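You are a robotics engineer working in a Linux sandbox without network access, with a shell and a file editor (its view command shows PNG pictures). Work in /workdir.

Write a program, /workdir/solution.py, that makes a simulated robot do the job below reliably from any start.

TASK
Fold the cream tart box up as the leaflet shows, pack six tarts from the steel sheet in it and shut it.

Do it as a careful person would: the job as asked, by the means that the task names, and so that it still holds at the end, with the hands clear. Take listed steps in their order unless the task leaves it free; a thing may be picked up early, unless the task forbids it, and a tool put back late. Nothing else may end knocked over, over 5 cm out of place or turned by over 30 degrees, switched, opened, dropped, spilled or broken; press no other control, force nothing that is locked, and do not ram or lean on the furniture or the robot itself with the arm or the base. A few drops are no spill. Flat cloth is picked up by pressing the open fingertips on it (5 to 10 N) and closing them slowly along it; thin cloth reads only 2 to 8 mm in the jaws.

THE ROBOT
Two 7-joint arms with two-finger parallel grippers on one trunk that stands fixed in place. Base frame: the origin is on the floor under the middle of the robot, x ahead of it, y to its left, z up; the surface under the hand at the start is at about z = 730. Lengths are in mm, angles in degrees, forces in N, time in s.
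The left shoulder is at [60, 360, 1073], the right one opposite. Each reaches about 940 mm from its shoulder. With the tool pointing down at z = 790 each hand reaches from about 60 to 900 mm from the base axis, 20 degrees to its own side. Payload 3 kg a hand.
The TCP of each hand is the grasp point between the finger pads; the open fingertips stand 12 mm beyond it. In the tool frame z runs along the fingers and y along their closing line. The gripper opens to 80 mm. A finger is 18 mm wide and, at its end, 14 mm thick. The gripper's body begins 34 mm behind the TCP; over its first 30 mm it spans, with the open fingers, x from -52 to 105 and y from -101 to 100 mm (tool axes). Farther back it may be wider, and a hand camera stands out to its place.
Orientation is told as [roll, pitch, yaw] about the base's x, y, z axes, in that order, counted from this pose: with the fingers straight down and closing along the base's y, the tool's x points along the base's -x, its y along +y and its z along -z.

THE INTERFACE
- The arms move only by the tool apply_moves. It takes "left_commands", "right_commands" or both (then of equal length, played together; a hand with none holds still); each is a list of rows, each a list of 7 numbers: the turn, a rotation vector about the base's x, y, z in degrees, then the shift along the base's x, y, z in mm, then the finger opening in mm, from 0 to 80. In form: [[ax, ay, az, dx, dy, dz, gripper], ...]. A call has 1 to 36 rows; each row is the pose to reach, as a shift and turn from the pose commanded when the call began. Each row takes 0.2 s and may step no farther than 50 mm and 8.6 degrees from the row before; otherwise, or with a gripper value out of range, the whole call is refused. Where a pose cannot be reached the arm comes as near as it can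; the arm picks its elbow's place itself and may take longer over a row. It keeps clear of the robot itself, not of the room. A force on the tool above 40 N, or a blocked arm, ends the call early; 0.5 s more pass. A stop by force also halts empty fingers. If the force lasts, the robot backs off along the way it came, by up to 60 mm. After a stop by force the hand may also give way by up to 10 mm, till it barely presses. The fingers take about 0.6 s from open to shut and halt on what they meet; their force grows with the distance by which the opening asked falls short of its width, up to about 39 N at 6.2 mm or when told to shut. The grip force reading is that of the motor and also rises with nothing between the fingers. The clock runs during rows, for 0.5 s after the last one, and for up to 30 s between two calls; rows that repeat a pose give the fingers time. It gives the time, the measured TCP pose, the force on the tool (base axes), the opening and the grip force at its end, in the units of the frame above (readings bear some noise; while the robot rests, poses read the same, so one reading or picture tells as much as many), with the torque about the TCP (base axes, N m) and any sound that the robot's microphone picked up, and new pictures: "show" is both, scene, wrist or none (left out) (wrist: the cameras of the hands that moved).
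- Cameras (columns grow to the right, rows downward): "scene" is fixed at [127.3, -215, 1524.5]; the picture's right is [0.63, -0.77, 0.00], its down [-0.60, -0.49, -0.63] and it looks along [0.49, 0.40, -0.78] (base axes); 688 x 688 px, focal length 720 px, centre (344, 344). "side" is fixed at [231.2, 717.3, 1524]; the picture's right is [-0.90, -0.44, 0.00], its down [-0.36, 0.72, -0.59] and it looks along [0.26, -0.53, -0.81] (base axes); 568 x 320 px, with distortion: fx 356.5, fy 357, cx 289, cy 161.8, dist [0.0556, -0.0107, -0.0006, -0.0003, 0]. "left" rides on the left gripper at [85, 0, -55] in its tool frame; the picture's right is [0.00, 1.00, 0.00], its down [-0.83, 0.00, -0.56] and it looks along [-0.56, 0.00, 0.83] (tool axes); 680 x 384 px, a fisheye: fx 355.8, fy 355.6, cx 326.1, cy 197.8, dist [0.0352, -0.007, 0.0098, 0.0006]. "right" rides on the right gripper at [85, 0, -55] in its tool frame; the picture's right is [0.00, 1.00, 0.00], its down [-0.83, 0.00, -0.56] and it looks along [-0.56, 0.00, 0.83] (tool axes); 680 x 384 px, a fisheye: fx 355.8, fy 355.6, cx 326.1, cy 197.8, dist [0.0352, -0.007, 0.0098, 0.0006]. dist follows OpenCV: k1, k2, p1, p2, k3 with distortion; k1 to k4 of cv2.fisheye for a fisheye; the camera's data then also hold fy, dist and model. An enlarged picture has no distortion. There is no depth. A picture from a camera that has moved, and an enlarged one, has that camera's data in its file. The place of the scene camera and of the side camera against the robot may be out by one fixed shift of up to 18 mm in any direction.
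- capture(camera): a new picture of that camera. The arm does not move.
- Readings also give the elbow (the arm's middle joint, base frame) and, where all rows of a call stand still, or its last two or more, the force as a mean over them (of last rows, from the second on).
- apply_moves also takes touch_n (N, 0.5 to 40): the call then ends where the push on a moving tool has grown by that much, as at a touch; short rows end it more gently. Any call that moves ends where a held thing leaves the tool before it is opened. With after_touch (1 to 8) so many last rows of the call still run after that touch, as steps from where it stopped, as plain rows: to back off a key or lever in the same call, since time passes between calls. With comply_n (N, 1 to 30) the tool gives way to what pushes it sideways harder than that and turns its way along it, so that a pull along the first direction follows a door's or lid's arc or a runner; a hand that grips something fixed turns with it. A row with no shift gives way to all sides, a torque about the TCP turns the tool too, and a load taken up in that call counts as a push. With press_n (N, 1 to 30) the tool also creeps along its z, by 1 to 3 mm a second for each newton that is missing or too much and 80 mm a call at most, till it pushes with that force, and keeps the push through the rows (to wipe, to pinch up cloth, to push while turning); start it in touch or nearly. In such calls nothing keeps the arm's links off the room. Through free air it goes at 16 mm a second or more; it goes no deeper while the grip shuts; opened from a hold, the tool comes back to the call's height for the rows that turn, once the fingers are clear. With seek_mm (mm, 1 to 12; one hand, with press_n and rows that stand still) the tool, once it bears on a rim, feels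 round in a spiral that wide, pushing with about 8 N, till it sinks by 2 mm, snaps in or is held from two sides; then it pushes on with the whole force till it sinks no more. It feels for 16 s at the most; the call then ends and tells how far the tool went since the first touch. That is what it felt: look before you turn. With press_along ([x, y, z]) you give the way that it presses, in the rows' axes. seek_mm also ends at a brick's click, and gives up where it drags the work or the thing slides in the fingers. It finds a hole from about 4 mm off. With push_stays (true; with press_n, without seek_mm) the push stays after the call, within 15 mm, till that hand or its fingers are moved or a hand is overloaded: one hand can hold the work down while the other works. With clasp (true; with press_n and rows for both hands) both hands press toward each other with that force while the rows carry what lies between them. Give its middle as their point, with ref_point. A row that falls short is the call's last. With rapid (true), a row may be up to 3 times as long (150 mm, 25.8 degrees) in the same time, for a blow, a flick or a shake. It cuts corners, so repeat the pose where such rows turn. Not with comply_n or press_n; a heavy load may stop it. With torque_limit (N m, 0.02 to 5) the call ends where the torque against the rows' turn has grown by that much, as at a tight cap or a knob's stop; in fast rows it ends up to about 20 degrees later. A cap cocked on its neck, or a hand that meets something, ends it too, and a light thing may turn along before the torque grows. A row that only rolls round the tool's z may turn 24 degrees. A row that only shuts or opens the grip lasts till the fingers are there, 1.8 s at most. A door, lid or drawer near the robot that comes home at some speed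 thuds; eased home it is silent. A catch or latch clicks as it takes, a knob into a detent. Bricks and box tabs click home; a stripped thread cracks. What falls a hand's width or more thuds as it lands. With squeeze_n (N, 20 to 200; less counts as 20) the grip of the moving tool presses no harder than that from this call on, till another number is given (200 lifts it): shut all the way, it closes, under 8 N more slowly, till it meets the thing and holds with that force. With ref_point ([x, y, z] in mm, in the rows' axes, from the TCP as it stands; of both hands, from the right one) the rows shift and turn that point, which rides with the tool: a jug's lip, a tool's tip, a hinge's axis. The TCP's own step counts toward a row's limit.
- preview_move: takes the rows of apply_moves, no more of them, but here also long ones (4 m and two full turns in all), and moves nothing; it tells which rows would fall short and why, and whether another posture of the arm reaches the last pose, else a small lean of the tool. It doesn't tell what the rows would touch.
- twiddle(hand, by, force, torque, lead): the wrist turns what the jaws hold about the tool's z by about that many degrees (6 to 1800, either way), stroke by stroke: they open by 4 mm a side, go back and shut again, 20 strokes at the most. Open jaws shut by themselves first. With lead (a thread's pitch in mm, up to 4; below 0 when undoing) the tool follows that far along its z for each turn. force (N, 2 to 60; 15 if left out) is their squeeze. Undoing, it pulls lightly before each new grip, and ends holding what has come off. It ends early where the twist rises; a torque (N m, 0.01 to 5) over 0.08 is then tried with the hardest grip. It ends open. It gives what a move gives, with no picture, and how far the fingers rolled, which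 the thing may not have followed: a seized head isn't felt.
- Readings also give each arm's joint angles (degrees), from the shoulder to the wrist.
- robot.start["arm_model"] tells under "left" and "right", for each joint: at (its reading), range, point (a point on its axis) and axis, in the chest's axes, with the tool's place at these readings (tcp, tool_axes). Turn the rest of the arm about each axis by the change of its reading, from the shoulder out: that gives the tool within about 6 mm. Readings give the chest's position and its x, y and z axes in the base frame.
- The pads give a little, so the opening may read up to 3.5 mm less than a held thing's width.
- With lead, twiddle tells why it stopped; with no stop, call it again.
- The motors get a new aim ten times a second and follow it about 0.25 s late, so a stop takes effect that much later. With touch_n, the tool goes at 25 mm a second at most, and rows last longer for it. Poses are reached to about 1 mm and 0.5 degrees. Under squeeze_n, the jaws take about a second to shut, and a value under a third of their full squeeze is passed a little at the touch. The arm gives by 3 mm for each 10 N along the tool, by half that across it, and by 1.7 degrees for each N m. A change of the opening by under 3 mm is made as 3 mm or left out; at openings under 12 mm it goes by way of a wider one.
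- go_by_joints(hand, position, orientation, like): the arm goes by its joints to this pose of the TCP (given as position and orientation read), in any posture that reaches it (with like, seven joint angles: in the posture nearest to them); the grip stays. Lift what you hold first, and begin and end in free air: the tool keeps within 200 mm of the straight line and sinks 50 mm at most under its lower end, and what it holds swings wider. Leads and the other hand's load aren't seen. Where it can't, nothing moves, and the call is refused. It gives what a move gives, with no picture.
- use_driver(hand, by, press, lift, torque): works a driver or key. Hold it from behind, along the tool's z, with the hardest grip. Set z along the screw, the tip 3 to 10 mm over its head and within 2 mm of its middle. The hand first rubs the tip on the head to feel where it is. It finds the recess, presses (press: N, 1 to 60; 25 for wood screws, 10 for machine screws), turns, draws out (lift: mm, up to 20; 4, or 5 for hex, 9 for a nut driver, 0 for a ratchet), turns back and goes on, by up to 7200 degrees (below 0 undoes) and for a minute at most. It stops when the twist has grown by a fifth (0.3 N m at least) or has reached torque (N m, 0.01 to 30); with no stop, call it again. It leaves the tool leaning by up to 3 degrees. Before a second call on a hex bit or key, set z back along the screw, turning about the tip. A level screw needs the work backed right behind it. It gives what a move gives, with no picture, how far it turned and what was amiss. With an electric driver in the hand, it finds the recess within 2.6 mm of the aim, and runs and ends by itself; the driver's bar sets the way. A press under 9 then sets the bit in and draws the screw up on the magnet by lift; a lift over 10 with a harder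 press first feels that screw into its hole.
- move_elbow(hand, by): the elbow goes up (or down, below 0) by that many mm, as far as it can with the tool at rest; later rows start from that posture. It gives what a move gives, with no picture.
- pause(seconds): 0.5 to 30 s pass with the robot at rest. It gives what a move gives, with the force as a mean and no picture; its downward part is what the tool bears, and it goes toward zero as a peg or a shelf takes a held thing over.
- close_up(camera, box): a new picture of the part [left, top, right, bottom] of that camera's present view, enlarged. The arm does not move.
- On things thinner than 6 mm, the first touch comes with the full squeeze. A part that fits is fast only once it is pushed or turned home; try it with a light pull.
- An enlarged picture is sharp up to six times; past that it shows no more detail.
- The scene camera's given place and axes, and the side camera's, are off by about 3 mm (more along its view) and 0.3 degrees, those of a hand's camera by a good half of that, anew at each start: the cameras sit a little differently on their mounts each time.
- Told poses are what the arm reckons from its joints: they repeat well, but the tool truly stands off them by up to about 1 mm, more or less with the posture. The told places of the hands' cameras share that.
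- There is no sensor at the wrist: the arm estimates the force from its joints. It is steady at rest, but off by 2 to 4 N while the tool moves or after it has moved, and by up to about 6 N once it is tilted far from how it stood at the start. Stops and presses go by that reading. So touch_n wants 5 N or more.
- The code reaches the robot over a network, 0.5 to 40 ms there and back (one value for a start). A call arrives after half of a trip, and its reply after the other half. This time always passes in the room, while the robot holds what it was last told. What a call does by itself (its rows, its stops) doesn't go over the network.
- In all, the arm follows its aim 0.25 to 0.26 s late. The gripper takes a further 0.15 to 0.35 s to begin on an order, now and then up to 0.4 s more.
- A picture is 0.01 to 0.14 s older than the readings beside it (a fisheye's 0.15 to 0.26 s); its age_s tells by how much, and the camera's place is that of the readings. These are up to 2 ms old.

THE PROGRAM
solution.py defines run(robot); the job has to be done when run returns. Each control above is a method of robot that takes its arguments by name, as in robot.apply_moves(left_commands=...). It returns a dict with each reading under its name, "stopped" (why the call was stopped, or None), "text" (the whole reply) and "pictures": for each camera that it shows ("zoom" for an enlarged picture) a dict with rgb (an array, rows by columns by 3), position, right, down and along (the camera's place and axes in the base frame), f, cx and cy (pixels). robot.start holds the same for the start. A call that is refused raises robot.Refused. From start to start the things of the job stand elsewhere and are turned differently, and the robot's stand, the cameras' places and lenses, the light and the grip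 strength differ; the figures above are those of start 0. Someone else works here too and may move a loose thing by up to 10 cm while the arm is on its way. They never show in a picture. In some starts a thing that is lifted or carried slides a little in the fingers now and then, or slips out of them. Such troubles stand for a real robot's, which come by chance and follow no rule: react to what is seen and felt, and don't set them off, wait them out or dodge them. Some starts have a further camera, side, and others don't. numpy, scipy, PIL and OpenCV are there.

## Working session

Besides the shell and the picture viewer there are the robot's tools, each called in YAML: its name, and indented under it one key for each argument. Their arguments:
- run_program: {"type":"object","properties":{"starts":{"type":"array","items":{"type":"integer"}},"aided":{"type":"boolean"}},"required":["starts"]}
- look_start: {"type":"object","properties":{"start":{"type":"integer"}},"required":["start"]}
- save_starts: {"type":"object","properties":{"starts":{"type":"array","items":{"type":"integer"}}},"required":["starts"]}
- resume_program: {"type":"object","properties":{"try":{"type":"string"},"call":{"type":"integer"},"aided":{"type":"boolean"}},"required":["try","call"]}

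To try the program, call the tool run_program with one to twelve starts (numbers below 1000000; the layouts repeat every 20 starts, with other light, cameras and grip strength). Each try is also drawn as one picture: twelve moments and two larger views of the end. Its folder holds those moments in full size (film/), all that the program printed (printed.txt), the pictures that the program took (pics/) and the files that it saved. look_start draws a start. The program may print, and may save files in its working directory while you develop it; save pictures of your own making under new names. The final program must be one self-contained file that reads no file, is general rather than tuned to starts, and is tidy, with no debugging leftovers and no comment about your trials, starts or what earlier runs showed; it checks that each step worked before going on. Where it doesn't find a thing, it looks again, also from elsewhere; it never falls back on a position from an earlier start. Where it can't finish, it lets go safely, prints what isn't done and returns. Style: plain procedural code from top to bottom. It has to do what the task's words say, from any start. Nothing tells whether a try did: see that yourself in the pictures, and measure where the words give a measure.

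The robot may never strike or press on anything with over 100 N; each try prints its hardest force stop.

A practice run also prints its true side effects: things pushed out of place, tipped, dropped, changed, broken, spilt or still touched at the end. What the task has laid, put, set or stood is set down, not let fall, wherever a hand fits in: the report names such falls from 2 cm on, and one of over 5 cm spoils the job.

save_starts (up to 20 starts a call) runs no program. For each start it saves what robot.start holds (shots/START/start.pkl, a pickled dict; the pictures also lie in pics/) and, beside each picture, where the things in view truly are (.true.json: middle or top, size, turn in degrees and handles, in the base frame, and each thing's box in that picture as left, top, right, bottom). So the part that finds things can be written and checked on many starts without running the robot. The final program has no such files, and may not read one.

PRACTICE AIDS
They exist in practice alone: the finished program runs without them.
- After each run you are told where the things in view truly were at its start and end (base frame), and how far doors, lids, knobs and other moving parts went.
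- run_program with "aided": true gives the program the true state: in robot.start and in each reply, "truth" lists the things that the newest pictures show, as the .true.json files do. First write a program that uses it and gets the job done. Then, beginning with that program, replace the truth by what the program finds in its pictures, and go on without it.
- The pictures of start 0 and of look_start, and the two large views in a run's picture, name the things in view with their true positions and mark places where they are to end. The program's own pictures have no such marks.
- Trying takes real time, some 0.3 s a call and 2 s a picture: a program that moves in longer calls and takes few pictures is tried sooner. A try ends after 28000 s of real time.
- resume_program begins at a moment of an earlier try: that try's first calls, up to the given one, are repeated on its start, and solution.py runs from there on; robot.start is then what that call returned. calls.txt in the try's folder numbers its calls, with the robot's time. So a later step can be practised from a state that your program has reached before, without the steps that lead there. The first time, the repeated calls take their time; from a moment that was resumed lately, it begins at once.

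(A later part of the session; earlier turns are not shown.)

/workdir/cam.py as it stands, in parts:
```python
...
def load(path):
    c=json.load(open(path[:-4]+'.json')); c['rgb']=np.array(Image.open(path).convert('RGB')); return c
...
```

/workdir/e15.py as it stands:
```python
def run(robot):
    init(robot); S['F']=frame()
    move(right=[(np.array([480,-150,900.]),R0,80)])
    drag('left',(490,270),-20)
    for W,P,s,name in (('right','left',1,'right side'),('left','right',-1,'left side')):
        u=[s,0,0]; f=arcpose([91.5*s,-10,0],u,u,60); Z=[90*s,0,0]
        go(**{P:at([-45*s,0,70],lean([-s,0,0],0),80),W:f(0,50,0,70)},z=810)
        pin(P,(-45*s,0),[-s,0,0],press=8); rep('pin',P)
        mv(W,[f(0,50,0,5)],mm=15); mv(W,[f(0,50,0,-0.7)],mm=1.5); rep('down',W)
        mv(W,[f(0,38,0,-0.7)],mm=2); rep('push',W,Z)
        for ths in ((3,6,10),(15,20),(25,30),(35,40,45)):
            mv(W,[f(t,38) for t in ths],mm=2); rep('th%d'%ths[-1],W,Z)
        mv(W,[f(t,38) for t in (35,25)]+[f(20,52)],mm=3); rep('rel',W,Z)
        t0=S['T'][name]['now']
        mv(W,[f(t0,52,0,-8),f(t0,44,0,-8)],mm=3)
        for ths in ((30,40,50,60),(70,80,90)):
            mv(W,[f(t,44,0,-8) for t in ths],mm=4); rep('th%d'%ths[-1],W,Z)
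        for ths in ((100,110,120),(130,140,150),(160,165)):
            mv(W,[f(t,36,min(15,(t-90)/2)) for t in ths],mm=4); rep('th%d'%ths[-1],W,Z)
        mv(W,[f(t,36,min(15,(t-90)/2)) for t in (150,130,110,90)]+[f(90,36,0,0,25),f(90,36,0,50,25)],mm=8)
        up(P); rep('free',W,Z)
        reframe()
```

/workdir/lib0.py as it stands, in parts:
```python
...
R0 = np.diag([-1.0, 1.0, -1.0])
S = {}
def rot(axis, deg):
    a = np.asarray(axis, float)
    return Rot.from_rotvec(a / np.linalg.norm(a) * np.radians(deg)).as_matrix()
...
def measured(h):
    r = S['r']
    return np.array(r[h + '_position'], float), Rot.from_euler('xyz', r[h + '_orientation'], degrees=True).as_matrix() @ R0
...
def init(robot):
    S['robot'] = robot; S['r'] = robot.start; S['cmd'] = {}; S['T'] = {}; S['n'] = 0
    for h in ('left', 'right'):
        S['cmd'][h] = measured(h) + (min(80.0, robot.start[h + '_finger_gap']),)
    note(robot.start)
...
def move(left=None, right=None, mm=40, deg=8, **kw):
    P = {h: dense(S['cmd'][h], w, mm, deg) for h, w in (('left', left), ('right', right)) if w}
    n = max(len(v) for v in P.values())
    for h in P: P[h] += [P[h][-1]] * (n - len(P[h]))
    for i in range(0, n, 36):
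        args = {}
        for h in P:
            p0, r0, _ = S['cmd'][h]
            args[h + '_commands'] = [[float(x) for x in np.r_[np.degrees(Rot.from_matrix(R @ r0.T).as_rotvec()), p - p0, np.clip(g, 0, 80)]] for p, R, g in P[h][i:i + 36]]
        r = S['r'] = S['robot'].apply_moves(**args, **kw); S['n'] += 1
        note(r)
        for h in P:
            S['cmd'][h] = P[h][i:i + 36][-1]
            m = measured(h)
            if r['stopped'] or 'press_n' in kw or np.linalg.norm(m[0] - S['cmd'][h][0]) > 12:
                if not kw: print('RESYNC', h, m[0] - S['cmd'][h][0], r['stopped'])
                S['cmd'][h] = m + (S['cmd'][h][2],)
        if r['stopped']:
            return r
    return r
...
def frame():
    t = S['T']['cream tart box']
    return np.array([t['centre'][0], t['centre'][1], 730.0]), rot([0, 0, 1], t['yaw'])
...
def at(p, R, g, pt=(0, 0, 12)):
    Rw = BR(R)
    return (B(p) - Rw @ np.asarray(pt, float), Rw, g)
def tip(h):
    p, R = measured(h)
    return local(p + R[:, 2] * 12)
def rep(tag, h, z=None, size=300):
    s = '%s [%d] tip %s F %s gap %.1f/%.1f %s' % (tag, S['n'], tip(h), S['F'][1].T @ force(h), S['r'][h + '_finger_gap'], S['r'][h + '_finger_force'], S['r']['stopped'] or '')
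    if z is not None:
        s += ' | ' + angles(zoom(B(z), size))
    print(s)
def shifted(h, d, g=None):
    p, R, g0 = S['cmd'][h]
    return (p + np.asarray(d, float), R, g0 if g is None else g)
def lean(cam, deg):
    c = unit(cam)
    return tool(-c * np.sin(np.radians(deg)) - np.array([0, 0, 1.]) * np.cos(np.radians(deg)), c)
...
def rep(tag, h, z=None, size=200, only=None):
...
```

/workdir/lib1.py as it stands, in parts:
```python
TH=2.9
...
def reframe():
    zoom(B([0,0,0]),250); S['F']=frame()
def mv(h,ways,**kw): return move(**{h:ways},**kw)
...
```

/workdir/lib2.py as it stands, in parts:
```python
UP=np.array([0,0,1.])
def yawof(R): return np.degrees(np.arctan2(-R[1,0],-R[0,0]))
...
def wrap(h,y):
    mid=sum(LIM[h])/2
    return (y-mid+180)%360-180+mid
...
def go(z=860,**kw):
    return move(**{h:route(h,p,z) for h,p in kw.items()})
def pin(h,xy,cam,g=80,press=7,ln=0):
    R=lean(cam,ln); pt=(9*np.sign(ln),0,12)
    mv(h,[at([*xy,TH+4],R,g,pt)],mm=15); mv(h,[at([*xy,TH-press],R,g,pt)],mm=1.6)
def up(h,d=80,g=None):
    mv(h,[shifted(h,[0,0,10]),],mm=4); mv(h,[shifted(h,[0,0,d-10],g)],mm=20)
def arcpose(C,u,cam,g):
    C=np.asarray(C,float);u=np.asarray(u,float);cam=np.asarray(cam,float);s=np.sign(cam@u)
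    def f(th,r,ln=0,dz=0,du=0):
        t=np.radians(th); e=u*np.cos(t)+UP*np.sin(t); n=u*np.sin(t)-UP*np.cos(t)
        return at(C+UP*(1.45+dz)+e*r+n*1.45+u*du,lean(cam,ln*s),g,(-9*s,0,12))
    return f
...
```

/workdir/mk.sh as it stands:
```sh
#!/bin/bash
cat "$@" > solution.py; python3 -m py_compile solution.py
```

```bash
cd /workdir; cat >> lib2.py <<'EOF'
def drag2(xy,yaw,press=4.5):
    G={'left':(0,235),'right':(0,-125)}; R=lean([-1,0,0],0)
    P=lambda z:{h:at([*G[h],z],R,0) for h in G}
    go(**P(60)); move(**{h:[p] for h,p in P(TH+4).items()},mm=15); move(**{h:[p] for h,p in P(TH-press).items()},mm=1.6)
    o0,R1=S['F']; y0=np.degrees(np.arctan2(R1[1,0],R1[0,0])); o1=np.array([*xy,730.])
    n=int(max(np.linalg.norm(o1-o0)/6,abs(yaw-y0)/1.5))+1; W={h:[] for h in G}
    for i in range(1,n+1):
        S['F']=(o0+(o1-o0)*i/n,rot(UP,y0+(yaw-y0)*i/n))
        for h,p in P(TH-press).items(): W[h].append(p)
    move(**W); rep('drag','left'); rep('drag','right')
    move(**{h:[shifted(h,[0,0,8])] for h in G},mm=4); move(**{h:[shifted(h,[0,0,70])] for h in G})
    reframe(); print('frame',S['F'][0],S['T']['cream tart box']['yaw'])
EOF
sed -i "s/drag('left',(490,270),-20)/drag2((440,245),-30)/" e15.py
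sed -i "s/            if r\['stopped'\] or 'press_n' in kw or/            if r['stopped'] or 'press_n' in kw or/; s/if not kw: print('RESYNC', h, m\[0\] - S\['cmd'\]\[h\]\[0\], r\['stopped'\])/if not kw: print('RESYNC', h, m[0] - S['cmd'][h][0], r['stopped'], [l[:200] for l in r['text'].split('\\\\n') if 'short by' in l])/" lib0.py; grep -n RESYNC lib0.py
./mk.sh lib0.py lib1.py lib2.py e15.py
```

```text
48:                if not kw: print('RESYNC', h, m[0] - S['cmd'][h][0], r['stopped'], [l[:200] for l in r['text'].split('\n') if 'short by' in l])
```

run_program:
  starts: [6]
  aided: true

```text
start 6: the program ran to its end; ended at 98 s after 74 calls; force stops 4, the hardest at 55 N; side effects: none; picture: runs/032_start6/film.png
truly, at the start (base frame, mm): cream tart box middle [495.0, 252.0, 731.0], turned 2.0 degrees; tart middle [569.0, -103.0, 744.0], turned -48.0 degrees; cream tart box inside top [495.0, 253.0, 733.0], turned 2.0 degrees; tart middle [506.0, -19.0, 744.0], turned 27.0 degrees; tart middle [579.0, -29.0, 744.0], turned -23.0 degrees; tart middle [651.0, -39.0, 744.0], turned -73.0 degrees; tart middle [496.0, -93.0, 744.0], turned 2.0 degrees; tart middle [641.0, -113.0, 744.0], turned -98.0 degrees; steel sheet middle [574.0, -66.0, 734.0], turned 82.0 degrees; cream tart box right back ear middle [605.0, 354.0, 731.0], turned to 0.0 degrees (shut 90.0, open 0.0); cream tart box back wall middle [491.0, 351.0, 731.0], turned to -0.0 degrees (shut 90.0, open 0.0); cream tart box right lid wing middle [592.0, 451.0, 731.0], turned to 0.0 degrees (shut 90.0, open 0.0); basket middle [555.0, -325.0, 748.0], turned -90.0 degrees; cream tart box right side middle [609.0, 256.0, 731.0], turned to 0.0 degrees (shut 90.0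, open 0.0); cream tart box lid middle [488.0, 445.0, 731.0], turned to 0.0 degrees (shut 90.0, open 0.0); leaflet middle [848.0, 227.0, 863.0], turned -92.0 degrees
truly, at the end (base frame, mm): cream tart box middle [465.0, 230.0, 732.0], turned -1.0 degrees; tart middle [569.0, -103.0, 744.0], turned -48.0 degrees; cream tart box inside top [465.0, 232.0, 733.0], turned -1.0 degrees; tart middle [506.0, -19.0, 744.0], turned 27.0 degrees; tart middle [579.0, -29.0, 744.0], turned -23.0 degrees; tart middle [651.0, -39.0, 744.0], turned -73.0 degrees; tart middle [496.0, -93.0, 744.0], turned 2.0 degrees; tart middle [641.0, -113.0, 744.0], turned -98.0 degrees; cream tart box left side middle [351.0, 231.0, 732.0], turned to -0.0 degrees (shut 90.0, open 0.0); cream tart box left front ear middle [350.0, 130.0, 732.0], turned to 0.1 degrees (shut 90.0, open 0.0); cream tart box left back ear middle [352.0, 330.0, 732.0], turned to 0.1 degrees (shut 90.0, open 0.0); cream tart box right side middle [579.0, 229.0, 732.0], turned to -0.0 degrees (shut 90.0, open 0.0); cream tart box front wall middle [464.0, 131.0, 732.0], turned to 0.0 degrees (shut 90.0, open 0.0); cream tart box back wall middle [466.0, 329.0, 732.0], turned to -0.0 degrees (shut 90.0, open 0.0); cream tart box wall top middle [464.0, 105.0, 732.0], turned to 0.1 degrees (shut 90.0, open 0.0); cream tart box right back ear middle [580.0, 328.0, 732.0], turned to 0.1 degrees (shut 90.0, open 0.0)
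truly, parts that move: cream tart box right back ear turns from 90 (shut) to 0 (open) degrees: 0 at the start, 0 to 0.1 on the way, 0.1 at the end; cream tart box back wall turns from 90 (shut) to 0 (open) degrees: -0 at the start, -0 to -0 on the way, -0 at the end; cream tart box right lid wing turns from 90 (shut) to 0 (open) degrees: 0 at the start, 0 to 0.3 on the way, 0.3 at the end; cream tart box right side turns from 90 (shut) to 0 (open) degrees: 0 at the start, 0 to 0 on the way, -0 at the end; cream tart box lid turns from 90 (shut) to 0 (open) degrees: 0 at the start, 0 to 0 on the way, 0 at the end; cream tart box inner wall turns from 90 (shut) to 0 (open) degrees: 0 at the start, 0 to 0.2 on the way, 0.1 at the end; cream tart box wall top turns from 90 (shut) to 0 (open) degrees: -0 at the start, -0.1 to 0.1 on the way, 0.1 at the end; cream tart box front wall turns from 90 (shut) to 0 (open) degrees: -0 at the start, -0 to -0 on the way, 0 at the end
m and 5.0 degrees)']
RESYNC right [ 0.1 -0.1 13.1] None ['right hand out of reach, approached as far as the arm can: row 5 (row 5: the arm would meet the other arm; short by 13.0 mm and 0.0 degrees)']
RESYNC right [ 0.2 -0.1 22. ] None ['right hand out of reach, approached as far as the arm can: row 4 (row 4: the arm would meet the other arm; short by 3.0 mm and 0.0 degrees)']
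pin [44] tip [45.2 -0.1 16.9] F [-0.   0.6  0.2] T [ 0.3 -1.2 -0.9] gap 79.8/0.1 
down [46] tip [-150.2  -10.    -0.6] F [-0.9  0.6 -0.3] T [-0.2 -1.1  1.8] gap 59.8/0.0 
push [47] tip [-138.4  -10.9   -0.9] F [-0.2  0.5  0.4] T [0.6 1.1 1.4] gap 59.8/0.1  | box=[465, 230, 732] y-1 t0 
th10 [49] tip [-138.4  -10.     6.2] F [-0.2  0.1 -0.8] T [ 0.4 -0.2  1.5] gap 59.8/0.0  | box=[465, 230, 732] y-1 t0 
th20 [51] tip [-136.7   -9.7   12.8] F [-0.9  0.2 -0.7] T [ 0.7 -0.8  0.2] gap 59.8/0.1  | box=[465, 230, 732] y-1 t0 
th30 [53] tip [-134.   -10.5   18.7] F [-0.6 -1.  -0.1] T [ 0.8 -0.2 -0.5] gap 59.8/0.2  | box=[465, 230, 732] y-1 t0 
th45 [55] tip [-128.4  -10.4   27.1] F [-0.3  0.3 -0.1] T [0.3 0.1 0.2] gap 59.8/0.1  | box=[465, 230, 732] y-1 t0 
rel [57] tip [-149.9  -10.1   17.6] F [-1.  -0.2  0. ] T [ 0.9 -0.3  1.2] gap 59.8/0.0  | box=[465, 230, 732] y-1 t0 
th60 [60] tip [-123.9   -9.9   30.7] F [-0.7  1.1 -0.8] T [-0.6 -0.2  0.7] gap 59.8/0.1  | box=[465, 230, 732] y-1 t0 
RESYNC left [-18.3  -0.1  -4.7] None ['left hand out of reach, approached as far as the arm can: row 2 (row 2: the arm would meet the other arm; short by 3.0 mm and 0.0 degrees)']
th90 [62] tip [-120.2  -10.4   32.8] F [-0.7  0.4 -0.9] T [ 0.4 -0.3  1.3] gap 59.8/0.1  | box=[465, 230, 732] y-1 t0 
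RESYNC left [-32.4   0.7   2.2] None ['left hand out of reach, approached as far as the arm can: row 2 (row 2: the arm would meet the other arm; short by 7.0 mm and 1.0 degrees)']
th120 [64] tip [-118.9   -9.9   32.8] F [-0.5  0.9 -1.2] T [-0.5 -0.2  1.1] gap 59.8/0.1  | box=[465, 230, 732] y-1 t0 
th150 [66] tip [-69.2  -9.7  18.3] F [-0.1 -0.1  0.5] T [0.9 0.8 1.2] gap 59.8/0.1  | box=[465, 230, 732] y-1 t0 
th165 [68] tip [-65.5 -10.    9.8] F [-1.1  0.3 -0.5] T [-0.1 -0.3  0.7] gap 59.8/0.1  | box=[465, 230, 732] y-1 t0 
RESYNC left [ 34.2  -0.8 -53.2] None ['left hand out of reach, approached as far as the arm can: row 7 (row 7: the arm would meet the other arm; short by 4.0 mm and 3.0 degrees)']
free [72] tip [-90.9 -10.   34.3] F [-0.1  0.1 -1.2] T [0.5 0.3 2.3] gap 59.8/0.1  | box=[465, 230, 732] y-1 t0
```

```bash
cd /workdir; cat $(ls -d runs/* | tail -1)/printed.txt | cut -c1-220 | head -22
```

```text
drag [5] tip [ -0.3 236.5   3.5] F [-4.7  1.8 12.9] T [ 0.5  0.1 -0.4] gap 0.0/16.2 
drag [5] tip [   2.4 -124.2    3.3] F [4.1 1.2 8.9] T [-0.8 -0.2 -0.5] gap 0.0/17.2 
frame [459. 238. 730.] -24.0
RESYNC left [54.3 75.8  2.4] stopped in row 5 (left hand): the force on the tool passed its limit at 40 N (the readings are from after the stop) (hand on the other arm); the commanded pose is now the measured one []
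RESYNC right [-182.8  -26.1    2.8] stopped in row 5 (left hand): the force on the tool passed its limit at 40 N (the readings are from after the stop) (hand on the other arm); the commanded pose is now the measured one 
RESYNC left [42.  58.6 47.5] stopped in row 4 (left hand): the force on the tool passed its limit at 55 N (the readings are from after the stop) (hand on the other arm); the commanded pose is now the measured one []
RESYNC left [19.2 19.9 22.1] stopped in row 19 (left hand): the force on the tool passed its limit at 41 N (the readings are from after the stop) (hand on the other arm); the commanded pose is now the measured one []
pin [11] tip [-29.6  52.1  40.3] F [-0.2  0.2  1.5] T [ 0.1  0.2 -0.3] gap 79.8/0.0 stopped in row 19 (left hand): the force on the tool passed its limit 
RESYNC right [-22.8 -25.4  -1.6] stopped in row 20 (right hand): the force on the tool passed its limit at 40 N (the readings are from after the stop); the commanded pose is now the measured one []
down [13] tip [150.2  -9.8   3.1] F [-2.4 -3.   9.8] T [-1.9 -2.5 -1.3] gap 60.2/0.3 
push [14] tip [140.1  -9.8   3.3] F [ 2.3 -1.5  7.3] T [-1.5 -0.1 -0.6] gap 59.8/0.1  | box=[472, 222, 732] y-1 t0 
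th10 [16] tip [137.6 -10.2   6.3] F [ 0.4  0.8 -1.2] T [-1.  -0.5 -0.7] gap 59.8/0.0  | box=[471, 223, 732] y-1 t0 
th20 [18] tip [136.2 -10.3  13. ] F [-1.   0.5 -1.1] T [-0.3 -0.6 -1.6] gap 59.8/0.0  | box=[471, 223, 732] y-1 t0 
th30 [20] tip [133.3 -10.   19. ] F [ 0.7  0.1 -0.9] T [ 0.2  0.6 -1.6] gap 59.8/0.0  | box=[471, 223, 732] y-1 t0 
th45 [22] tip [128.1 -10.1  26.8] F [-0.7  0.9  0.7] T [-0.7 -0.6 -1.8] gap 59.8/0.1  | box=[471, 223, 732] y-1 t0 
rel [24] tip [149.2  -9.6  17.7] F [ 0.   0.4 -0.9] T [-0.7 -1.3 -0.4] gap 59.8/0.0  | box=[471, 223, 732] y-1 t0 
RESYNC right [ 5.7 -0.5 11.1] None []
RESYNC right [ -6.    0.8 -11.9] None []
th60 [27] tip [117.9 -11.8  18.9] F [0.9 0.5 0.2] T [-0.8  0.2 -0.9] gap 59.8/0.0  | box=[458, 229, 732] y-1 t0 
th90 [29] tip [102.   -9.9  38.3] F [-0.3  0.4 -1.1] T [ 1.1 -0.7 -1. ] gap 59.8/0.0  | box=[458, 229, 732] y-1 t0 
th120 [31] tip [ 84.2 -10.3  31.2] F [ 0.  -0.3  0.3] T [ 2.4 -0.2 -2.2] gap 59.8/0.1  | box=[458, 229, 732] y-1 t0 
th150 [33] tip [ 69.6 -10.3  18.6] F [ 0.9  1.5 -1. ] T [-0.7  0.5 -0.8] gap 59.8/0.0  | box=[458, 229, 732] y-1 t0 
```

View /workdir/runs/032_start6/film.png

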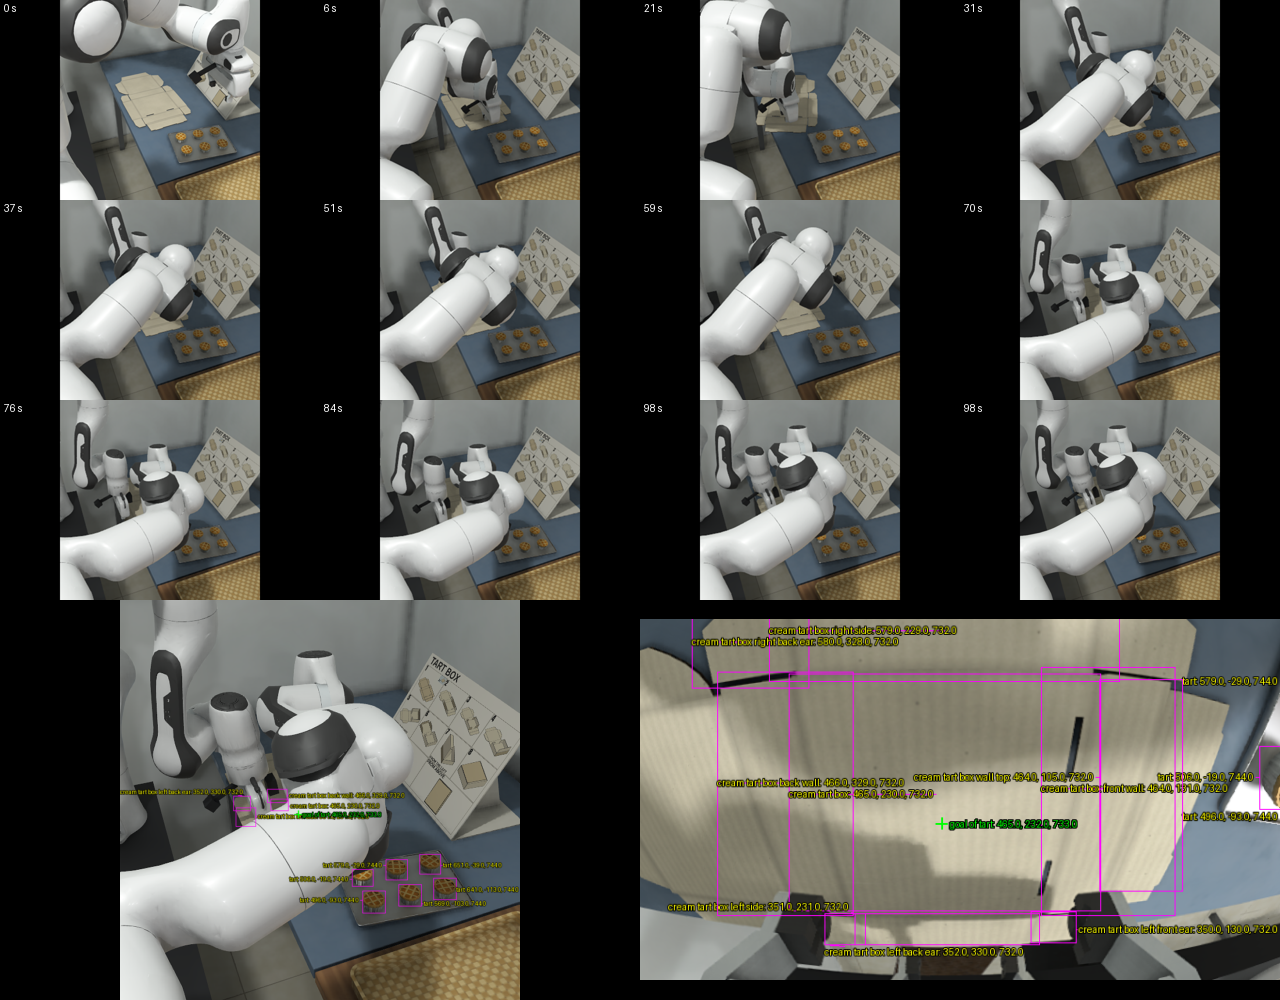

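```bash
cd /workdir; cat >> lib2.py <<'EOF'
from scipy.optimize import least_squares
def fk(h,q):
    m=S['AM'][h]; P=np.array(m['point']+[m['tcp']],float); A=np.array(m['axis'],float); T=np.array(m['tool_axes'],float).T
    for i in range(7):
        R=rot(A[i],q[i]-m['at'][i]); P[i+1:]=(P[i+1:]-P[i])@R.T+P[i]; A[i+1:]=A[i+1:]@R.T; T=R@T
    return P+[0,0,1073],T
def ik(h,p,R,q3=0):
    rg=np.array(S['AM'][h]['range'],float); sg=-1 if h=='left' else 1
    az=np.degrees(np.arctan2(p[1]+sg*360,p[0]-60))
    q0=np.clip([sg*az,25,q3,120,0,40,sg*(az-wrap(h,yawof(R)))],rg[:,0]+1,rg[:,1]-1)
    def res(q):
        P,T=fk(h,q); return np.r_[P[7]-p,300*Rot.from_matrix(T@R.T).as_rotvec(),(q[2]-q3)]
    r=least_squares(res,q0,bounds=(rg[:,0],rg[:,1]),xtol=1e-4); return r.x,np.linalg.norm(r.fun[:6])
def posture(h,q3=0):
    p,R,g=S['cmd'][h]; q,e=ik(h,p,R,q3)
    if abs(q[2]-S['r'][h+'_joint angles'][2])<6: return
    S['r']=S['robot'].go_by_joints(hand=h,position=[float(x) for x in p],orientation=[float(x) for x in Rot.from_matrix(R@R0).as_euler('xyz',degrees=True)],like=[float(x) for x in q]); S['n']+=1
    S['cmd'][h]=measured(h)+(g,)
def q(h): return np.array(S['r'][h+'_joint angles']).round().astype(int)
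AM_FIXED=None
EOF
python3 - <<'EOF'
import pickle
am=pickle.load(open('/workdir/shots/6/start.pkl','rb'))['arm_model']
open('/workdir/lib2.py','a').write("S['AM']=%r\n"%am)
EOF
cat > e16.py <<'EOF'
def run(robot):
    init(robot)
    move(right=[(np.array([480,-150,900.]),R0,80)])
    for c,yaw in (((440,245),-30),((480,280),-30),((400,200),-15),((440,245),0)):
        S['F']=(np.array([*c,730.]),rot(UP,yaw))
        go(left=at([-45,150,130],lean([-1,0,0],0),80),right=at([146,-200,130],lean([1,0,0],0),60),z=0)
        posture('left');posture('right')
        go(left=at([-45,0,60],lean([-1,0,0],0),80),z=0)
        go(right=at([146,-10,60],lean([1,0,0],0),60),z=0)
        print(c,yaw,'L',q('left'),'R',q('right'),tip('left'),tip('right'))
        for x in (125,105,90,75):
            r=move(right=[at([x,-10,75],lean([1,0,0],0),60)],mm=5)
            print('  ',x,q('left'),q('right'),tip('right'),r['stopped'] or '',[l[-60:] for l in r['text'].split('\n') if 'short by' in l])
            if r['stopped'] or 'short by' in r['text']: break
        move(right=[at([146,-10,75],lean([1,0,0],0),60)])
EOF
./mk.sh lib0.py lib1.py lib2.py e16.py
```

```text
(no output)
```

run_program:
  starts: [6]
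  aided: true

```text
start 6: the program ran to its end; ended at 65 s after 34 calls; force stops 2, the hardest at 40 N; side effects: none; picture: runs/033_start6/film.png
truly, at the start (base frame, mm): cream tart box middle [495.0, 252.0, 731.0], turned 2.0 degrees; tart middle [569.0, -103.0, 744.0], turned -48.0 degrees; cream tart box inside top [495.0, 253.0, 733.0], turned 2.0 degrees; tart middle [506.0, -19.0, 744.0], turned 27.0 degrees; tart middle [579.0, -29.0, 744.0], turned -23.0 degrees; tart middle [651.0, -39.0, 744.0], turned -73.0 degrees; tart middle [496.0, -93.0, 744.0], turned 2.0 degrees; tart middle [641.0, -113.0, 744.0], turned -98.0 degrees; steel sheet middle [574.0, -66.0, 734.0], turned 82.0 degrees; cream tart box right back ear middle [605.0, 354.0, 731.0], turned to 0.0 degrees (shut 90.0, open 0.0); cream tart box back wall middle [491.0, 351.0, 731.0], turned to -0.0 degrees (shut 90.0, open 0.0); cream tart box right lid wing middle [592.0, 451.0, 731.0], turned to 0.0 degrees (shut 90.0, open 0.0); basket middle [555.0, -325.0, 748.0], turned -90.0 degrees; cream tart box right side middle [609.0, 256.0, 731.0], turned to 0.0 degrees (shut 90.0, open 0.0); cream tart box lid middle [488.0, 445.0, 731.0], turned to 0.0 degrees (shut 90.0, open 0.0); leaflet middle [848.0, 227.0, 863.0], turned -92.0 degrees
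truly, at the end (base frame, mm): cream tart box middle [495.0, 252.0, 731.0], turned 2.0 degrees; tart middle [569.0, -103.0, 744.0], turned -48.0 degrees; cream tart box inside top [495.0, 253.0, 733.0], turned 2.0 degrees; tart middle [506.0, -19.0, 744.0], turned 27.0 degrees; tart middle [579.0, -29.0, 744.0], turned -23.0 degrees; tart middle [651.0, -39.0, 744.0], turned -73.0 degrees; tart middle [499.0, -94.0, 744.0], turned 2.0 degrees; tart middle [641.0, -112.0, 744.0], turned -98.0 degrees; cream tart box left side middle [380.0, 247.0, 731.0], turned to 0.0 degrees (shut 90.0, open 0.0); cream tart box right side middle [609.0, 256.0, 731.0], turned to 0.0 degrees (shut 90.0, open 0.0); cream tart box right front ear middle [612.0, 154.0, 731.0], turned to -0.0 degrees (shut 90.0, open 0.0); cream tart box left front ear middle [384.0, 146.0, 731.0], turned to -0.0 degrees (shut 90.0, open 0.0); cream tart box left back ear middle [377.0, 346.0, 731.0], turned to 0.0 degrees (shut 90.0, open 0.0); cream tart box right back ear middle [605.0, 354.0, 731.0], turned to 0.0 degrees (shut 90.0, open 0.0); cream tart box front wall middle [498.0, 152.0, 731.0], turned to -0.0 degrees (shut 90.0, open 0.0); cream tart box back wall middle [491.0, 351.0, 731.0], turned to -0.0 degrees (shut 90.0, open 0.0)
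truly, parts that move: cream tart box right back ear turns from 90 (shut) to 0 (open) degrees: 0 at the start, 0 to 0 on the way, 0 at the end; cream tart box back wall turns from 90 (shut) to 0 (open) degrees: -0 at the start, -0 to -0 on the way, -0 at the end; cream tart box right lid wing turns from 90 (shut) to 0 (open) degrees: 0 at the start, 0 to 0 on the way, 0 at the end; cream tart box right side turns from 90 (shut) to 0 (open) degrees: 0 at the start, 0 to 0 on the way, 0 at the end; cream tart box lid turns from 90 (shut) to 0 (open) degrees: 0 at the start, 0 to 0 on the way, 0 at the end; cream tart box inner wall turns from 90 (shut) to 0 (open) degrees: 0 at the start, 0 to 0 on the way, 0 at the end; cream tart box wall top turns from 90 (shut) to 0 (open) degrees: -0 at the start, -0 to -0 on the way, -0 at the end; cream tart box front wall turns from 90 (shut) to 0 (open) degrees: -0 at the start, -0 to -0 on the way, -0 at the end
RESYNC left [ 44.8 -17.4  82.9] stopped in row 5 (right hand): the force on the tool passed its limit at 40 N (the readings are from after the stop); the commanded pose is now the measured one []
RESYNC right [   9.4 -104.4  527.5] stopped in row 5 (right hand): the force on the tool passed its limit at 40 N (the readings are from after the stop); the commanded pose is now the measured one []
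RESYNC right [ -66.7 -251.4  382.3] stopped in row 2 (right hand): the force on the tool passed its limit at 40 N (the readings are from after the stop); the commanded pose is now the measured one []
(440, 245) -30 L [  9   8   5 164  -3   9 -12] R [ 21  26   5 140  -7  14  24] [-45.1   0.4  60.2] [ 228.1 -314.2   22.2]
   125 [  9   8   5 164  -3   9 -12] [ 23  54  33  82 -34  52 -85] [125.2  -9.7  75.3]  []
   105 [  9   8   5 164  -3   9 -12] [ 24  54  33  84 -34  52 -83] [105.2 -10.3  75.2]  []
   90 [  9   8   5 164  -3   9 -12] [ 25  54  33  85 -34  52 -82] [89.9 -9.6 75.2]  []
   75 [  9   8   5 164  -3   9 -12] [ 26  53  33  85 -34  51 -80] [75.1 -9.5 75.6]  []
(480, 280) -30 L [  5  10   3 158  -2  11 -20] R [  44   64    3   58   -4   59 -103] [-45.8   0.3  60.2] [146.1  -9.9  59.7]
   125 [  5  10   3 158  -2  11 -20] [  45   60    4   62   -4   58 -101] [125.6  -9.9  74.9]  []
   105 [  5  10   3 158  -2  11 -20] [ 46  59   4  64  -4  57 -99] [104.6 -10.1  74.3]  []
   90 [  5  10   3 158  -2  11 -20] [ 41  60  14  65 -15  57 -94] [ 89.9 -10.1  74.2]  []
   75 [  5  10   3 158  -2  11 -20] [ 28  66  39  64 -40  62 -82] [ 74.7 -10.1  74.6]  []
(400, 200) -15 L [ 13   6  11 167  -9   7  18] R [  45   47    2   89   -2   44 -117] [-45.4   0.   60.2] [145.7 -10.5  59.6]
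   125 [ 13   6  11 167  -9   7  18] [  36   45   15   92  -15   45 -108] [125.5 -10.6  74.7]  []
   105 [ 13   6  11 167  -9   7  18] [  29   46   24   94  -24   45 -101] [104.7 -10.7  74.7]  []
   90 [ 13   6  11 167  -9   7  18] [ 27  46  28  96 -28  46 -98] [ 89.7 -10.1  75. ]  []
   75 [ 13   6  11 167  -9   7  18] [ 24  47  33  97 -33  46 -93] [ 74.7 -10.1  74.1]  []
(440, 245) 0 L [  8   8   9 163  -9   9  26] R [  30   78   46   44  -48   71 -118] [-45.2   0.3  59.8] [149.1 -12.5  61.6]
   125 [  8   8   9 163  -9   9  26] [  21   85   71   51  -74   78 -111] [132.3 -10.2  70.4]  ['m would meet the other arm; short by 4.0 mm and 0.0 degrees)']
```

```bash
cd /workdir; cat > e15.py <<'EOF'
def side(W,P,s,name):
    u=[s,0,0]; f=arcpose([91.5*s,-10,0],u,u,60); Z=[90*s,0,0]
    move(**{P:[at([-45*s,0,75],lean([-s,0,0],0),80)],W:[f(0,50,0,75)]})
    pin(P,(-45*s,0),[-s,0,0],press=8); rep('pin',P)
    mv(W,[f(0,50,0,5)],mm=15); mv(W,[f(0,50,0,-0.7)],mm=1.5); rep('down',W)
    mv(W,[f(0,38,0,-0.7)],mm=2); rep('push',W,Z)
    for ths in ((3,6,10),(15,20),(25,30),(35,40,45)):
        mv(W,[f(t,38) for t in ths],mm=2); rep('th%d'%ths[-1],W,Z)
    mv(W,[f(t,38) for t in (35,25)]+[f(20,52)],mm=3); rep('rel',W,Z)
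    t0=18
    mv(W,[f(t0,52,0,-8),f(t0,44,0,-8)],mm=3)
    for ths in ((30,40,50,60),(70,80,90)):
        mv(W,[f(t,44,0,-8) for t in ths],mm=4); rep('th%d'%ths[-1],W,Z)
    for ths in ((100,110,120),(130,140,150),(160,165)):
        mv(W,[f(t,36,min(15,(t-90)/2)) for t in ths],mm=4); rep('th%d'%ths[-1],W,Z)
    mv(W,[f(t,36,min(15,(t-90)/2)) for t in (150,130,110,90)]+[f(90,36,0,0,25),f(90,36,0,40,25)],mm=8)
    up(P); rep('free',W,Z)
    reframe()
def run(robot):
    init(robot); S['F']=frame()
    move(right=[(np.array([480,-150,900.]),R0,80)])
    drag2((435,245),-32)
    go(left=at([-45,150,130],lean([-1,0,0],0),80),right=at([146,-200,130],lean([1,0,0],0),60))
    posture('left');posture('right')
    side('right','left',1,'right side')
    side('left','right',-1,'left side')
EOF
./mk.sh lib0.py lib1.py lib2.py e15.py
```

```text
(no output)
```

run_program:
  starts: [6]
  aided: true

```text
start 6: the program ran to its end; ended at 85 s after 77 calls; force stops 0; side effects: none; picture: runs/034_start6/film.png
truly, at the start (base frame, mm): cream tart box middle [495.0, 252.0, 731.0], turned 2.0 degrees; tart middle [569.0, -103.0, 744.0], turned -48.0 degrees; cream tart box inside top [495.0, 253.0, 733.0], turned 2.0 degrees; tart middle [506.0, -19.0, 744.0], turned 27.0 degrees; tart middle [579.0, -29.0, 744.0], turned -23.0 degrees; tart middle [651.0, -39.0, 744.0], turned -73.0 degrees; tart middle [496.0, -93.0, 744.0], turned 2.0 degrees; tart middle [641.0, -113.0, 744.0], turned -98.0 degrees; steel sheet middle [574.0, -66.0, 734.0], turned 82.0 degrees; cream tart box right back ear middle [605.0, 354.0, 731.0], turned to 0.0 degrees (shut 90.0, open 0.0); cream tart box back wall middle [491.0, 351.0, 731.0], turned to -0.0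 degrees (shut 90.0, open 0.0); cream tart box right lid wing middle [592.0, 451.0, 731.0], turned to 0.0 degrees (shut 90.0, open 0.0); basket middle [555.0, -325.0, 748.0], turned -90.0 degrees; cream tart box right side middle [609.0, 256.0, 731.0], turned to 0.0 degrees (shut 90.0, open 0.0); cream tart box lid middle [488.0, 445.0, 731.0], turned to 0.0 degrees (shut 90.0, open 0.0); leaflet middle [848.0, 227.0, 863.0], turned -92.0 degrees
truly, at the end (base frame, mm): cream tart box middle [456.0, 237.0, 731.0], turned -26.0 degrees; tart middle [569.0, -103.0, 744.0], turned -48.0 degrees; cream tart box inside top [456.0, 238.0, 733.0], turned -26.0 degrees; tart middle [506.0, -19.0, 744.0], turned 27.0 degrees; tart middle [579.0, -29.0, 744.0], turned -23.0 degrees; tart middle [651.0, -39.0, 744.0], turned -73.0 degrees; tart middle [496.0, -93.0, 744.0], turned 2.0 degrees; tart middle [641.0, -113.0, 744.0], turned -98.0 degrees; cream tart box left side middle [353.0, 287.0, 732.0], turned to 0.1 degrees (shut 90.0, open 0.0); cream tart box right side middle [558.0, 187.0, 733.0], turned to 3.0 degrees (shut 90.0, open 0.0); cream tart box left front ear middle [309.0, 195.0, 732.0], turned to 0.0 degrees (shut 90.0, open 0.0); cream tart box left back ear middle [396.0, 375.0, 732.0], turned to 0.1 degrees (shut 90.0, open 0.0); cream tart box front wall middle [412.0, 147.0, 732.0], turned to 0.0 degrees (shut 90.0, open 0.0); cream tart box back wall middle [499.0, 326.0, 732.0], turned to -0.0 degrees (shut 90.0, open 0.0); cream tart box right back ear middle [601.0, 275.0, 733.0], turned to 0.0 degrees (shut 90.0, open 0.0); cream tart box right front ear middle [514.0, 95.0, 733.0], turned to 0.0 degrees (shut 90.0, open 0.0)
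truly, parts that move: cream tart box right back ear turns from 90 (shut) to 0 (open) degrees: 0 at the start, 0 to 0 on the way, 0 at the end; cream tart box back wall turns from 90 (shut) to 0 (open) degrees: -0 at the start, -0 to 0.1 on the way, -0 at the end; cream tart box right lid wing turns from 90 (shut) to 0 (open) degrees: 0 at the start, 0 to 0.2 on the way, 0.2 at the end; cream tart box right side turns from 90 (shut) to 0 (open) degrees: 0 at the start, 0 to 15.3 on the way, 3 at the end; cream tart box lid turns from 90 (shut) to 0 (open) degrees: 0 at the start, 0 to 0 on the way, 0 at the end; cream tart box inner wall turns from 90 (shut) to 0 (open) degrees: 0 at the start, 0 to 0.1 on the way, 0.1 at the end; cream tart box wall top turns from 90 (shut) to 0 (open) degrees: -0 at the start, -0.1 to -0 on the way, -0.1 at the end; cream tart box front wall turns from 90 (shut) to 0 (open) degrees: -0 at the start, -0 to 0.1 on the way, 0 at the end
would meet the other arm; short by 4.0 mm and 0.0 degrees)']
th45 [58] tip [-148.5  -11.    44.8] F [-0.6  0.5  0.4] T [0.2 0.2 1.5] gap 59.8/0.1  | box=[456, 237, 731] y-26 t0 Rside=3 
RESYNC left [ 0.8 -1.4 26.9] None ['left hand out of reach, approached as far as the arm can: row 2 (row 2: the arm would meet the other arm; short by 6.0 mm and 0.0 degrees)']
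rel [60] tip [-148.5  -11.    44.8] F [-0.4  0.6  0.3] T [0.1 0.3 1.6] gap 59.8/0.0  | box=[456, 237, 731] y-26 t0 Rside=3 
RESYNC left [-5.6  1.7 39.1] None ['left hand out of reach, approached as far as the arm can: row 2 (row 2: the arm would meet the other arm; short by 6.0 mm and 0.0 degrees)']
RESYNC left [-22.7  10.   14. ] None ['left hand out of reach, approached as far as the arm can: row 1 (row 1: the arm would meet the other arm; short by 4.0 mm and 0.0 degrees)']
th60 [63] tip [-148.5  -11.    44.8] F [-0.5  0.6  0.3] T [0.  0.2 1.3] gap 59.8/0.1  | box=[456, 237, 731] y-26 t0 Rside=3 
RESYNC left [-42.3  19.6   7.3] None ['left hand out of reach, approached as far as the arm can: row 1 (row 1: the arm would meet the other arm; short by 4.0 mm and 0.0 degrees)']
th90 [65] tip [-148.5  -11.    44.8] F [-0.5  0.6  0.5] T [0.1 0.3 1.5] gap 59.8/0.1  | box=[456, 237, 731] y-26 t0 Rside=3 
RESYNC left [-56.1  26.3  14.2] None ['left hand out of reach, approached as far as the arm can: row 1 (row 1: the arm would meet the other arm; short by 4.0 mm and 0.0 degrees)']
th120 [67] tip [-148.5  -11.    44.8] F [-0.4  0.5  0.4] T [0.3 0.3 1.4] gap 59.8/0.1  | box=[456, 237, 731] y-26 t0 Rside=3 
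RESYNC left [-68.4  32.4  26.8] None ['left hand out of reach, approached as far as the arm can: row 1 (row 1: the arm would meet the other arm; short by 4.0 mm and 1.0 degrees)']
th150 [69] tip [-148.5  -11.    44.8] F [-0.5  0.6  0.4] T [-0.   0.3  1.6] gap 59.8/0.0  | box=[456, 237, 731] y-26 t0 Rside=3 
RESYNC left [-72.   34.1  35.4] None ['left hand out of reach, approached as far as the arm can: row 1 (row 1: the arm would meet the other arm; short by 4.0 mm and 1.0 degrees)']
th165 [71] tip [-148.5  -11.    44.8] F [-0.3  0.6  0.4] T [0.1 0.3 1.4] gap 59.8/0.0  | box=[456, 237, 731] y-26 t0 Rside=3 
RESYNC left [-19.8   8.6 -32.7] None ['left hand out of reach, approached as far as the arm can: row 1 (row 1: the arm would meet the other arm; short by 7.0 mm and 1.0 degrees)']
free [75] tip [-148.4  -10.8   44.7] F [-0.7 -0.4  0.7] T [0.9 0.4 1.4] gap 59.8/0.1  | box=[456, 237, 731] y-26 t0 Rside=3
```

```bash
cd /workdir; cat $(ls -d runs/* | tail -1)/printed.txt | cut -c1-220 | head -18
```

```text
drag [5] tip [ -0.5 236.7   3.4] F [-5.4  1.7 12.4] T [0.1 0.4 1. ] gap 0.0/16.7 
drag [5] tip [   1.5 -123.9    3.3] F [ 4.1 -0.   9.9] T [-1.4 -0.5 -1.7] gap 0.0/16.3 
frame [455. 236. 730.] -26.0
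pin [13] tip [-45.1  -0.    3.3] F [-6.4 -1.1 23.7] T [-0.3  1.8  1.1] gap 79.8/0.1 
down [15] tip [150.5 -10.2   0.4] F [0.2 1.  1.6] T [-0.9 -2.5 -1.1] gap 59.8/0.0 
push [16] tip [145.3 -10.8   0.5] F [12.7  1.6  1.3] T [ 0.1 -1.4  1.8] gap 59.5/0.1  | box=[455, 236, 731] y-26 t0 
th10 [18] tip [144.3 -10.7   7. ] F [11.8  0.7 -2.6] T [-0.4 -1.3  1.1] gap 59.8/0.0  | box=[455, 236, 731] y-26 t0 Rside=8 
th20 [20] tip [142.9 -11.2  13.6] F [12.7  0.3 -2.2] T [ 0.  -2.1  0.5] gap 59.8/0.1  | box=[455, 236, 731] y-26 t0 Rside=15 
th30 [22] tip [134.2  -9.6  20.1] F [-0.5  1.1 -1.1] T [-1.2 -1.  -0.9] gap 59.8/0.1  | box=[455, 236, 731] y-26 t0 Rside=3 
th45 [24] tip [128.1 -10.   27.8] F [-0.2  1.3 -0.5] T [-0.4  0.2 -1.3] gap 59.8/0.1  | box=[455, 236, 731] y-26 t0 Rside=3 
rel [26] tip [149.1  -9.9  19. ] F [-2.7  1.8 -1.8] T [-1.8 -3.  -0.4] gap 59.8/0.0  | box=[455, 236, 731] y-26 t0 Rside=3 
th60 [29] tip [123.6 -10.4  31.6] F [-0.1  0.2 -0.1] T [-0.3 -1.2 -0.5] gap 59.8/0.0  | box=[455, 236, 731] y-26 t0 Rside=3 
th90 [31] tip [101.8 -10.4  38.3] F [ 1.5  1.  -1.4] T [-0.8 -0.2 -1.4] gap 59.8/0.0  | box=[455, 236, 731] y-26 t0 Rside=3 
th120 [33] tip [ 83.7 -10.2  32. ] F [ 1.1  1.  -1.5] T [-0.9  1.  -0.1] gap 59.8/0.1  | box=[455, 236, 731] y-26 t0 Rside=3 
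th150 [35] tip [69.3 -9.9 19. ] F [-0.3 -0.3 -0.4] T [ 1.7 -2.8 -1.6] gap 59.8/0.1  | box=[455, 236, 731] y-26 t0 Rside=3 
th165 [37] tip [65.6 -9.7 11.1] F [ 0.4 -0.8 -0.3] T [ 2.2  0.4 -1.7] gap 59.8/0.1  | box=[455, 236, 731] y-26 t0 Rside=3 
free [41] tip [126.8  -9.8  78. ] F [ 0.4  1.5 -1.9] T [-1.6 -0.4 -1.2] gap 59.8/0.1  | box=[455, 236, 732] y-26 t0 Rside=3 
pin [46] tip [45.   1.5  3.3] F [-0.8 -4.7 14.6] T [-1.6 -1.1 -0.7] gap 80.1/0.4 
```

```bash
cd /workdir; for r in 027_start16 027_start6 028_start16 028_start6 025_start8 024_start8 023_start8; do echo == $r; cut -c1-230 runs/$r/printed.txt | head -8; done
```

```text
== 027_start16
left side: 52.8/0.2 51.2/5.4 | N21 50.6/2.3 50.2/12.0 | th0 46.8/0.1 end 0.1
left side: 55.4/0.1 50.6/1.5 46.6/0.0 44.4/3.6 | N21 44.2/2.7 43.8/12.7 | th5 39.8/0.1 end 5.1
left lid wing: 47.0/4.8 | N20 46.8/5.0 45.8/16.8 | th28 43.6/7.0 end 8.3
lid flap: 45.6/3.6 | N20 45.6/2.9 45.2/12.6 | th0 41.4/0.0 end 0.2
lid flap: 44.6/1.3 41.6/0.3 39.2/2.8 | N20 39.2/2.1 38.6/15.6 | th0 33.8/0.1 end 0.2
right lid wing: 46.2/1.2 42.4/0.6 39.6/0.7 35.6/0.1 33.6/4.7 | N16 33.6/5.1 29.6/0.5 29.0/12.9 | th0 25.2/0.0 end 0.1
right lid wing: 45.6/0.6 43.0/1.2 39.2/0.0 36.8/2.5 | N15 36.4/1.8 35.8/12.9 | th0 32.0/0.1 end 0.4
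right side: 54.2/0.7 50.2/0.6 47.4/0.7 43.4/0.0 40.4/0.7 | N16 40.2/0.2 40.0/11.4 | th0 36.2/0.0 end 0.1
== 027_start6
RESYNC left [-1.9 -0.4  8.4] stopped in row 7 (left hand): the force on the tool passed its limit at 40 N (the readings are from after the stop); the commanded pose is now the measured one
left side: 52.1/0.1 50.0/1.7 49.7/6.4 | N1 47.2/0.0 44.1/0.0 39.9/0.2 | th0 36.8/0.1 end 0.1
RESYNC left [-0.4 -0.8  8.3] stopped in row 1 (left hand): the force on the tool passed its limit at 40 N (the readings are from after the stop); the commanded pose is now the measured one
left side: 53.2/0.1 51.8/3.5 | N24 51.8/3.5 61.2/1.5 45.1/1.7 | th1 41.6/0.1 end 1.2
left lid wing: 45.5/0.1 44.4/3.3 | N27 44.4/3.4 44.1/10.8 | th0 37.8/0.1 end 0.2
RESYNC left [-1.6  0.1  8.3] stopped in row 7 (left hand): the force on the tool passed its limit at 40 N (the readings are from after the stop); the commanded pose is now the measured one
left lid wing: 45.5/0.0 43.8/3.3 | N3 42.3/0.4 40.6/2.7 35.3/0.0 | th2 32.5/0.0 end 1.5
lid flap: 45.8/0.6 43.8/4.7 | N21 43.4/4.1 43.4/10.8 | th0 36.8/0.0 end 0.1
== 028_start16
left side N14: 62.8/0.0 60.8/4.2 56.0/1.1 54.6/6.7 | p4:4/5(4.9)>0.1 p9:1/1(0.1)>0.0 p15:1/1(0.0)>0.1 p21:1/1(0.1)>0.1 p27:1/1(0.1)>0.1 p33:1/1(0.1) end 1/1
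right side N14: 62.8/0.0 60.8/4.0 56.2/2.0 54.8/6.7 | p4:4/5(5.7) p9:8/10(4.9)>0.0 p15:0/0(0.1)>0.1 p21:0/0(0.0)>0.0 p27:0/0(0.1)>0.1 p33:0/0(0.0) end 0/0
left back ear N20: 59.6/2.1 56.0/1.9 52.6/3.0 49.2/2.2 45.8/3.3 42.4/3.6 | p4:0/0(0.1)>0.1 p9:0/-0(0.0)>0.0 p15:0/-0(0.1)>0.1 p21:0/-0(0.1)>0.0 p27:1/0(0.0)>0.2 p33:1/0(0.0) end 1/-0
right back ear N16: 58.6/1.4 56.0/2.1 52.4/2.4 49.0/2.1 46.4/2.2 43.2/2.3 | p4:0/-0(0.1)>0.0 p9:0/-0(0.0)>0.1 p15:0/-0(0.1)>0.1 p21:0/-0(0.1)>0.0 p27:0/-0(0.2)>0.1 p33:0/-0(0.0) end 0/-0
== 028_start6
left side N17: 61.9/0.1 61.6/6.0 | p4:4/4(4.8)>10.5 p9:10/7(9.6) p15:15/14(6.8) p21:21/19(5.0)>8.0 p27:29/22(4.2)>7.5 p33:11/7(0.0) end 11/7
right side N15: 63.7/2.3 61.9/5.0 59.1/6.3 | p4:5/5(6.2) p9:9/9(5.0)>10.2 p15:16/14(8.6) p21:23/18(5.2)>7.6 p27:30/20(4.5)>7.5 p33:11/6(0.1) end 11/6
== 025_start8
a22 p9 dg7.0 C10.9: 2.2(9.3,0.3) 3.9(9.6,0.5) 5.5(9.2,0.5) 6.9(8.7,0.3) 8.4(8.5,0.7) 10.3(8.4,0.5) 11.8(8.0,0.6) 13.9(7.3,0.7) 0.1(0.0,13.8)
a22 p7 dg5.0 C6.1: 2.6(5.0,0.5) 4.0(5.1,0.6) 5.0(4.6,1.2) 1.0(0.1,5.2)
RESYNC left [-0.   0.   9.3] stopped in row 14 (left hand): the force on the tool passed its limit at 44 N (the readings are from after the stop); the commanded pose is now the measured one
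a45 p9 dg7.0 C0.1: 1.1(0.1,0.8)
a45 p5 dg3.6 C4.8: 3.0(2.5,0.5) 4.1(3.2,0.6) 1.2(0.1,4.1)
== 024_start8
th3:1.3 (51.0/5.9) B [-134.    -0.6    1.6] A [-69.   -0.7   2.9] [-3.8 -2.4 11.7]
th6:3.9 (50.9/5.4) B [-133.7   -0.6    3.6] A [-68.8  -0.8   2.5] [-1.2 -1.2 10.1]
th9:5.8 (50.7/4.9) B [-133.5   -0.8    5.1] A [-68.8  -1.    2.1] [-2.   1.5  8.5]
th12:0.7 (48.8/0.1) B [-131.9   -0.4    7.6] A [-69.3  -0.8   2.1] [-0.3  0.7  7.4]
th15:0.7 (48.8/0.0) B [-131.7   -1.     9.7] A [-69.3  -1.1   2.2] [ 0.8 -1.9  7.3]
th20:0.7 (48.4/0.1) B [-130.6   -0.9   12.7] A [-69.1  -1.1   2. ] [-0.7  0.  11.1]
th26:0.7 (48.3/0.0) B [-129.6   -0.9   17.3] A [-69.3  -1.    1.8] [ 1.8  0.9 11.1]
== 023_start8
left side a22 p3 dg3.2 | g 51.8/0.1 Fz 11 -> 49.6/2.8 th34:1 (48.3/0.0) end 1.4
left side a22 p4 dg3.2 | g 52.8/0.0 Fz 14 -> 52.0/6.1 th8:6 (51.6/4.4) th16:0 (49.6/0.0) th34:0 (49.0/0.0) end 0.0
left side a22 p2 dg4.5 | g 52.6/0.0 Fz 6 -> 48.6/0.1 th34:0 (48.3/0.1) end 0.5
left side a22 p5 dg3.2 | g 52.6/0.1 Fz 17 -> 52.4/7.0 th34:0 (48.4/0.1) end 0.0
left side a30 p3 dg3.2 | g 59.5/0.0 Fz 10 -> 58.3/4.1 th34:0 (56.1/0.0) end 0.6
```

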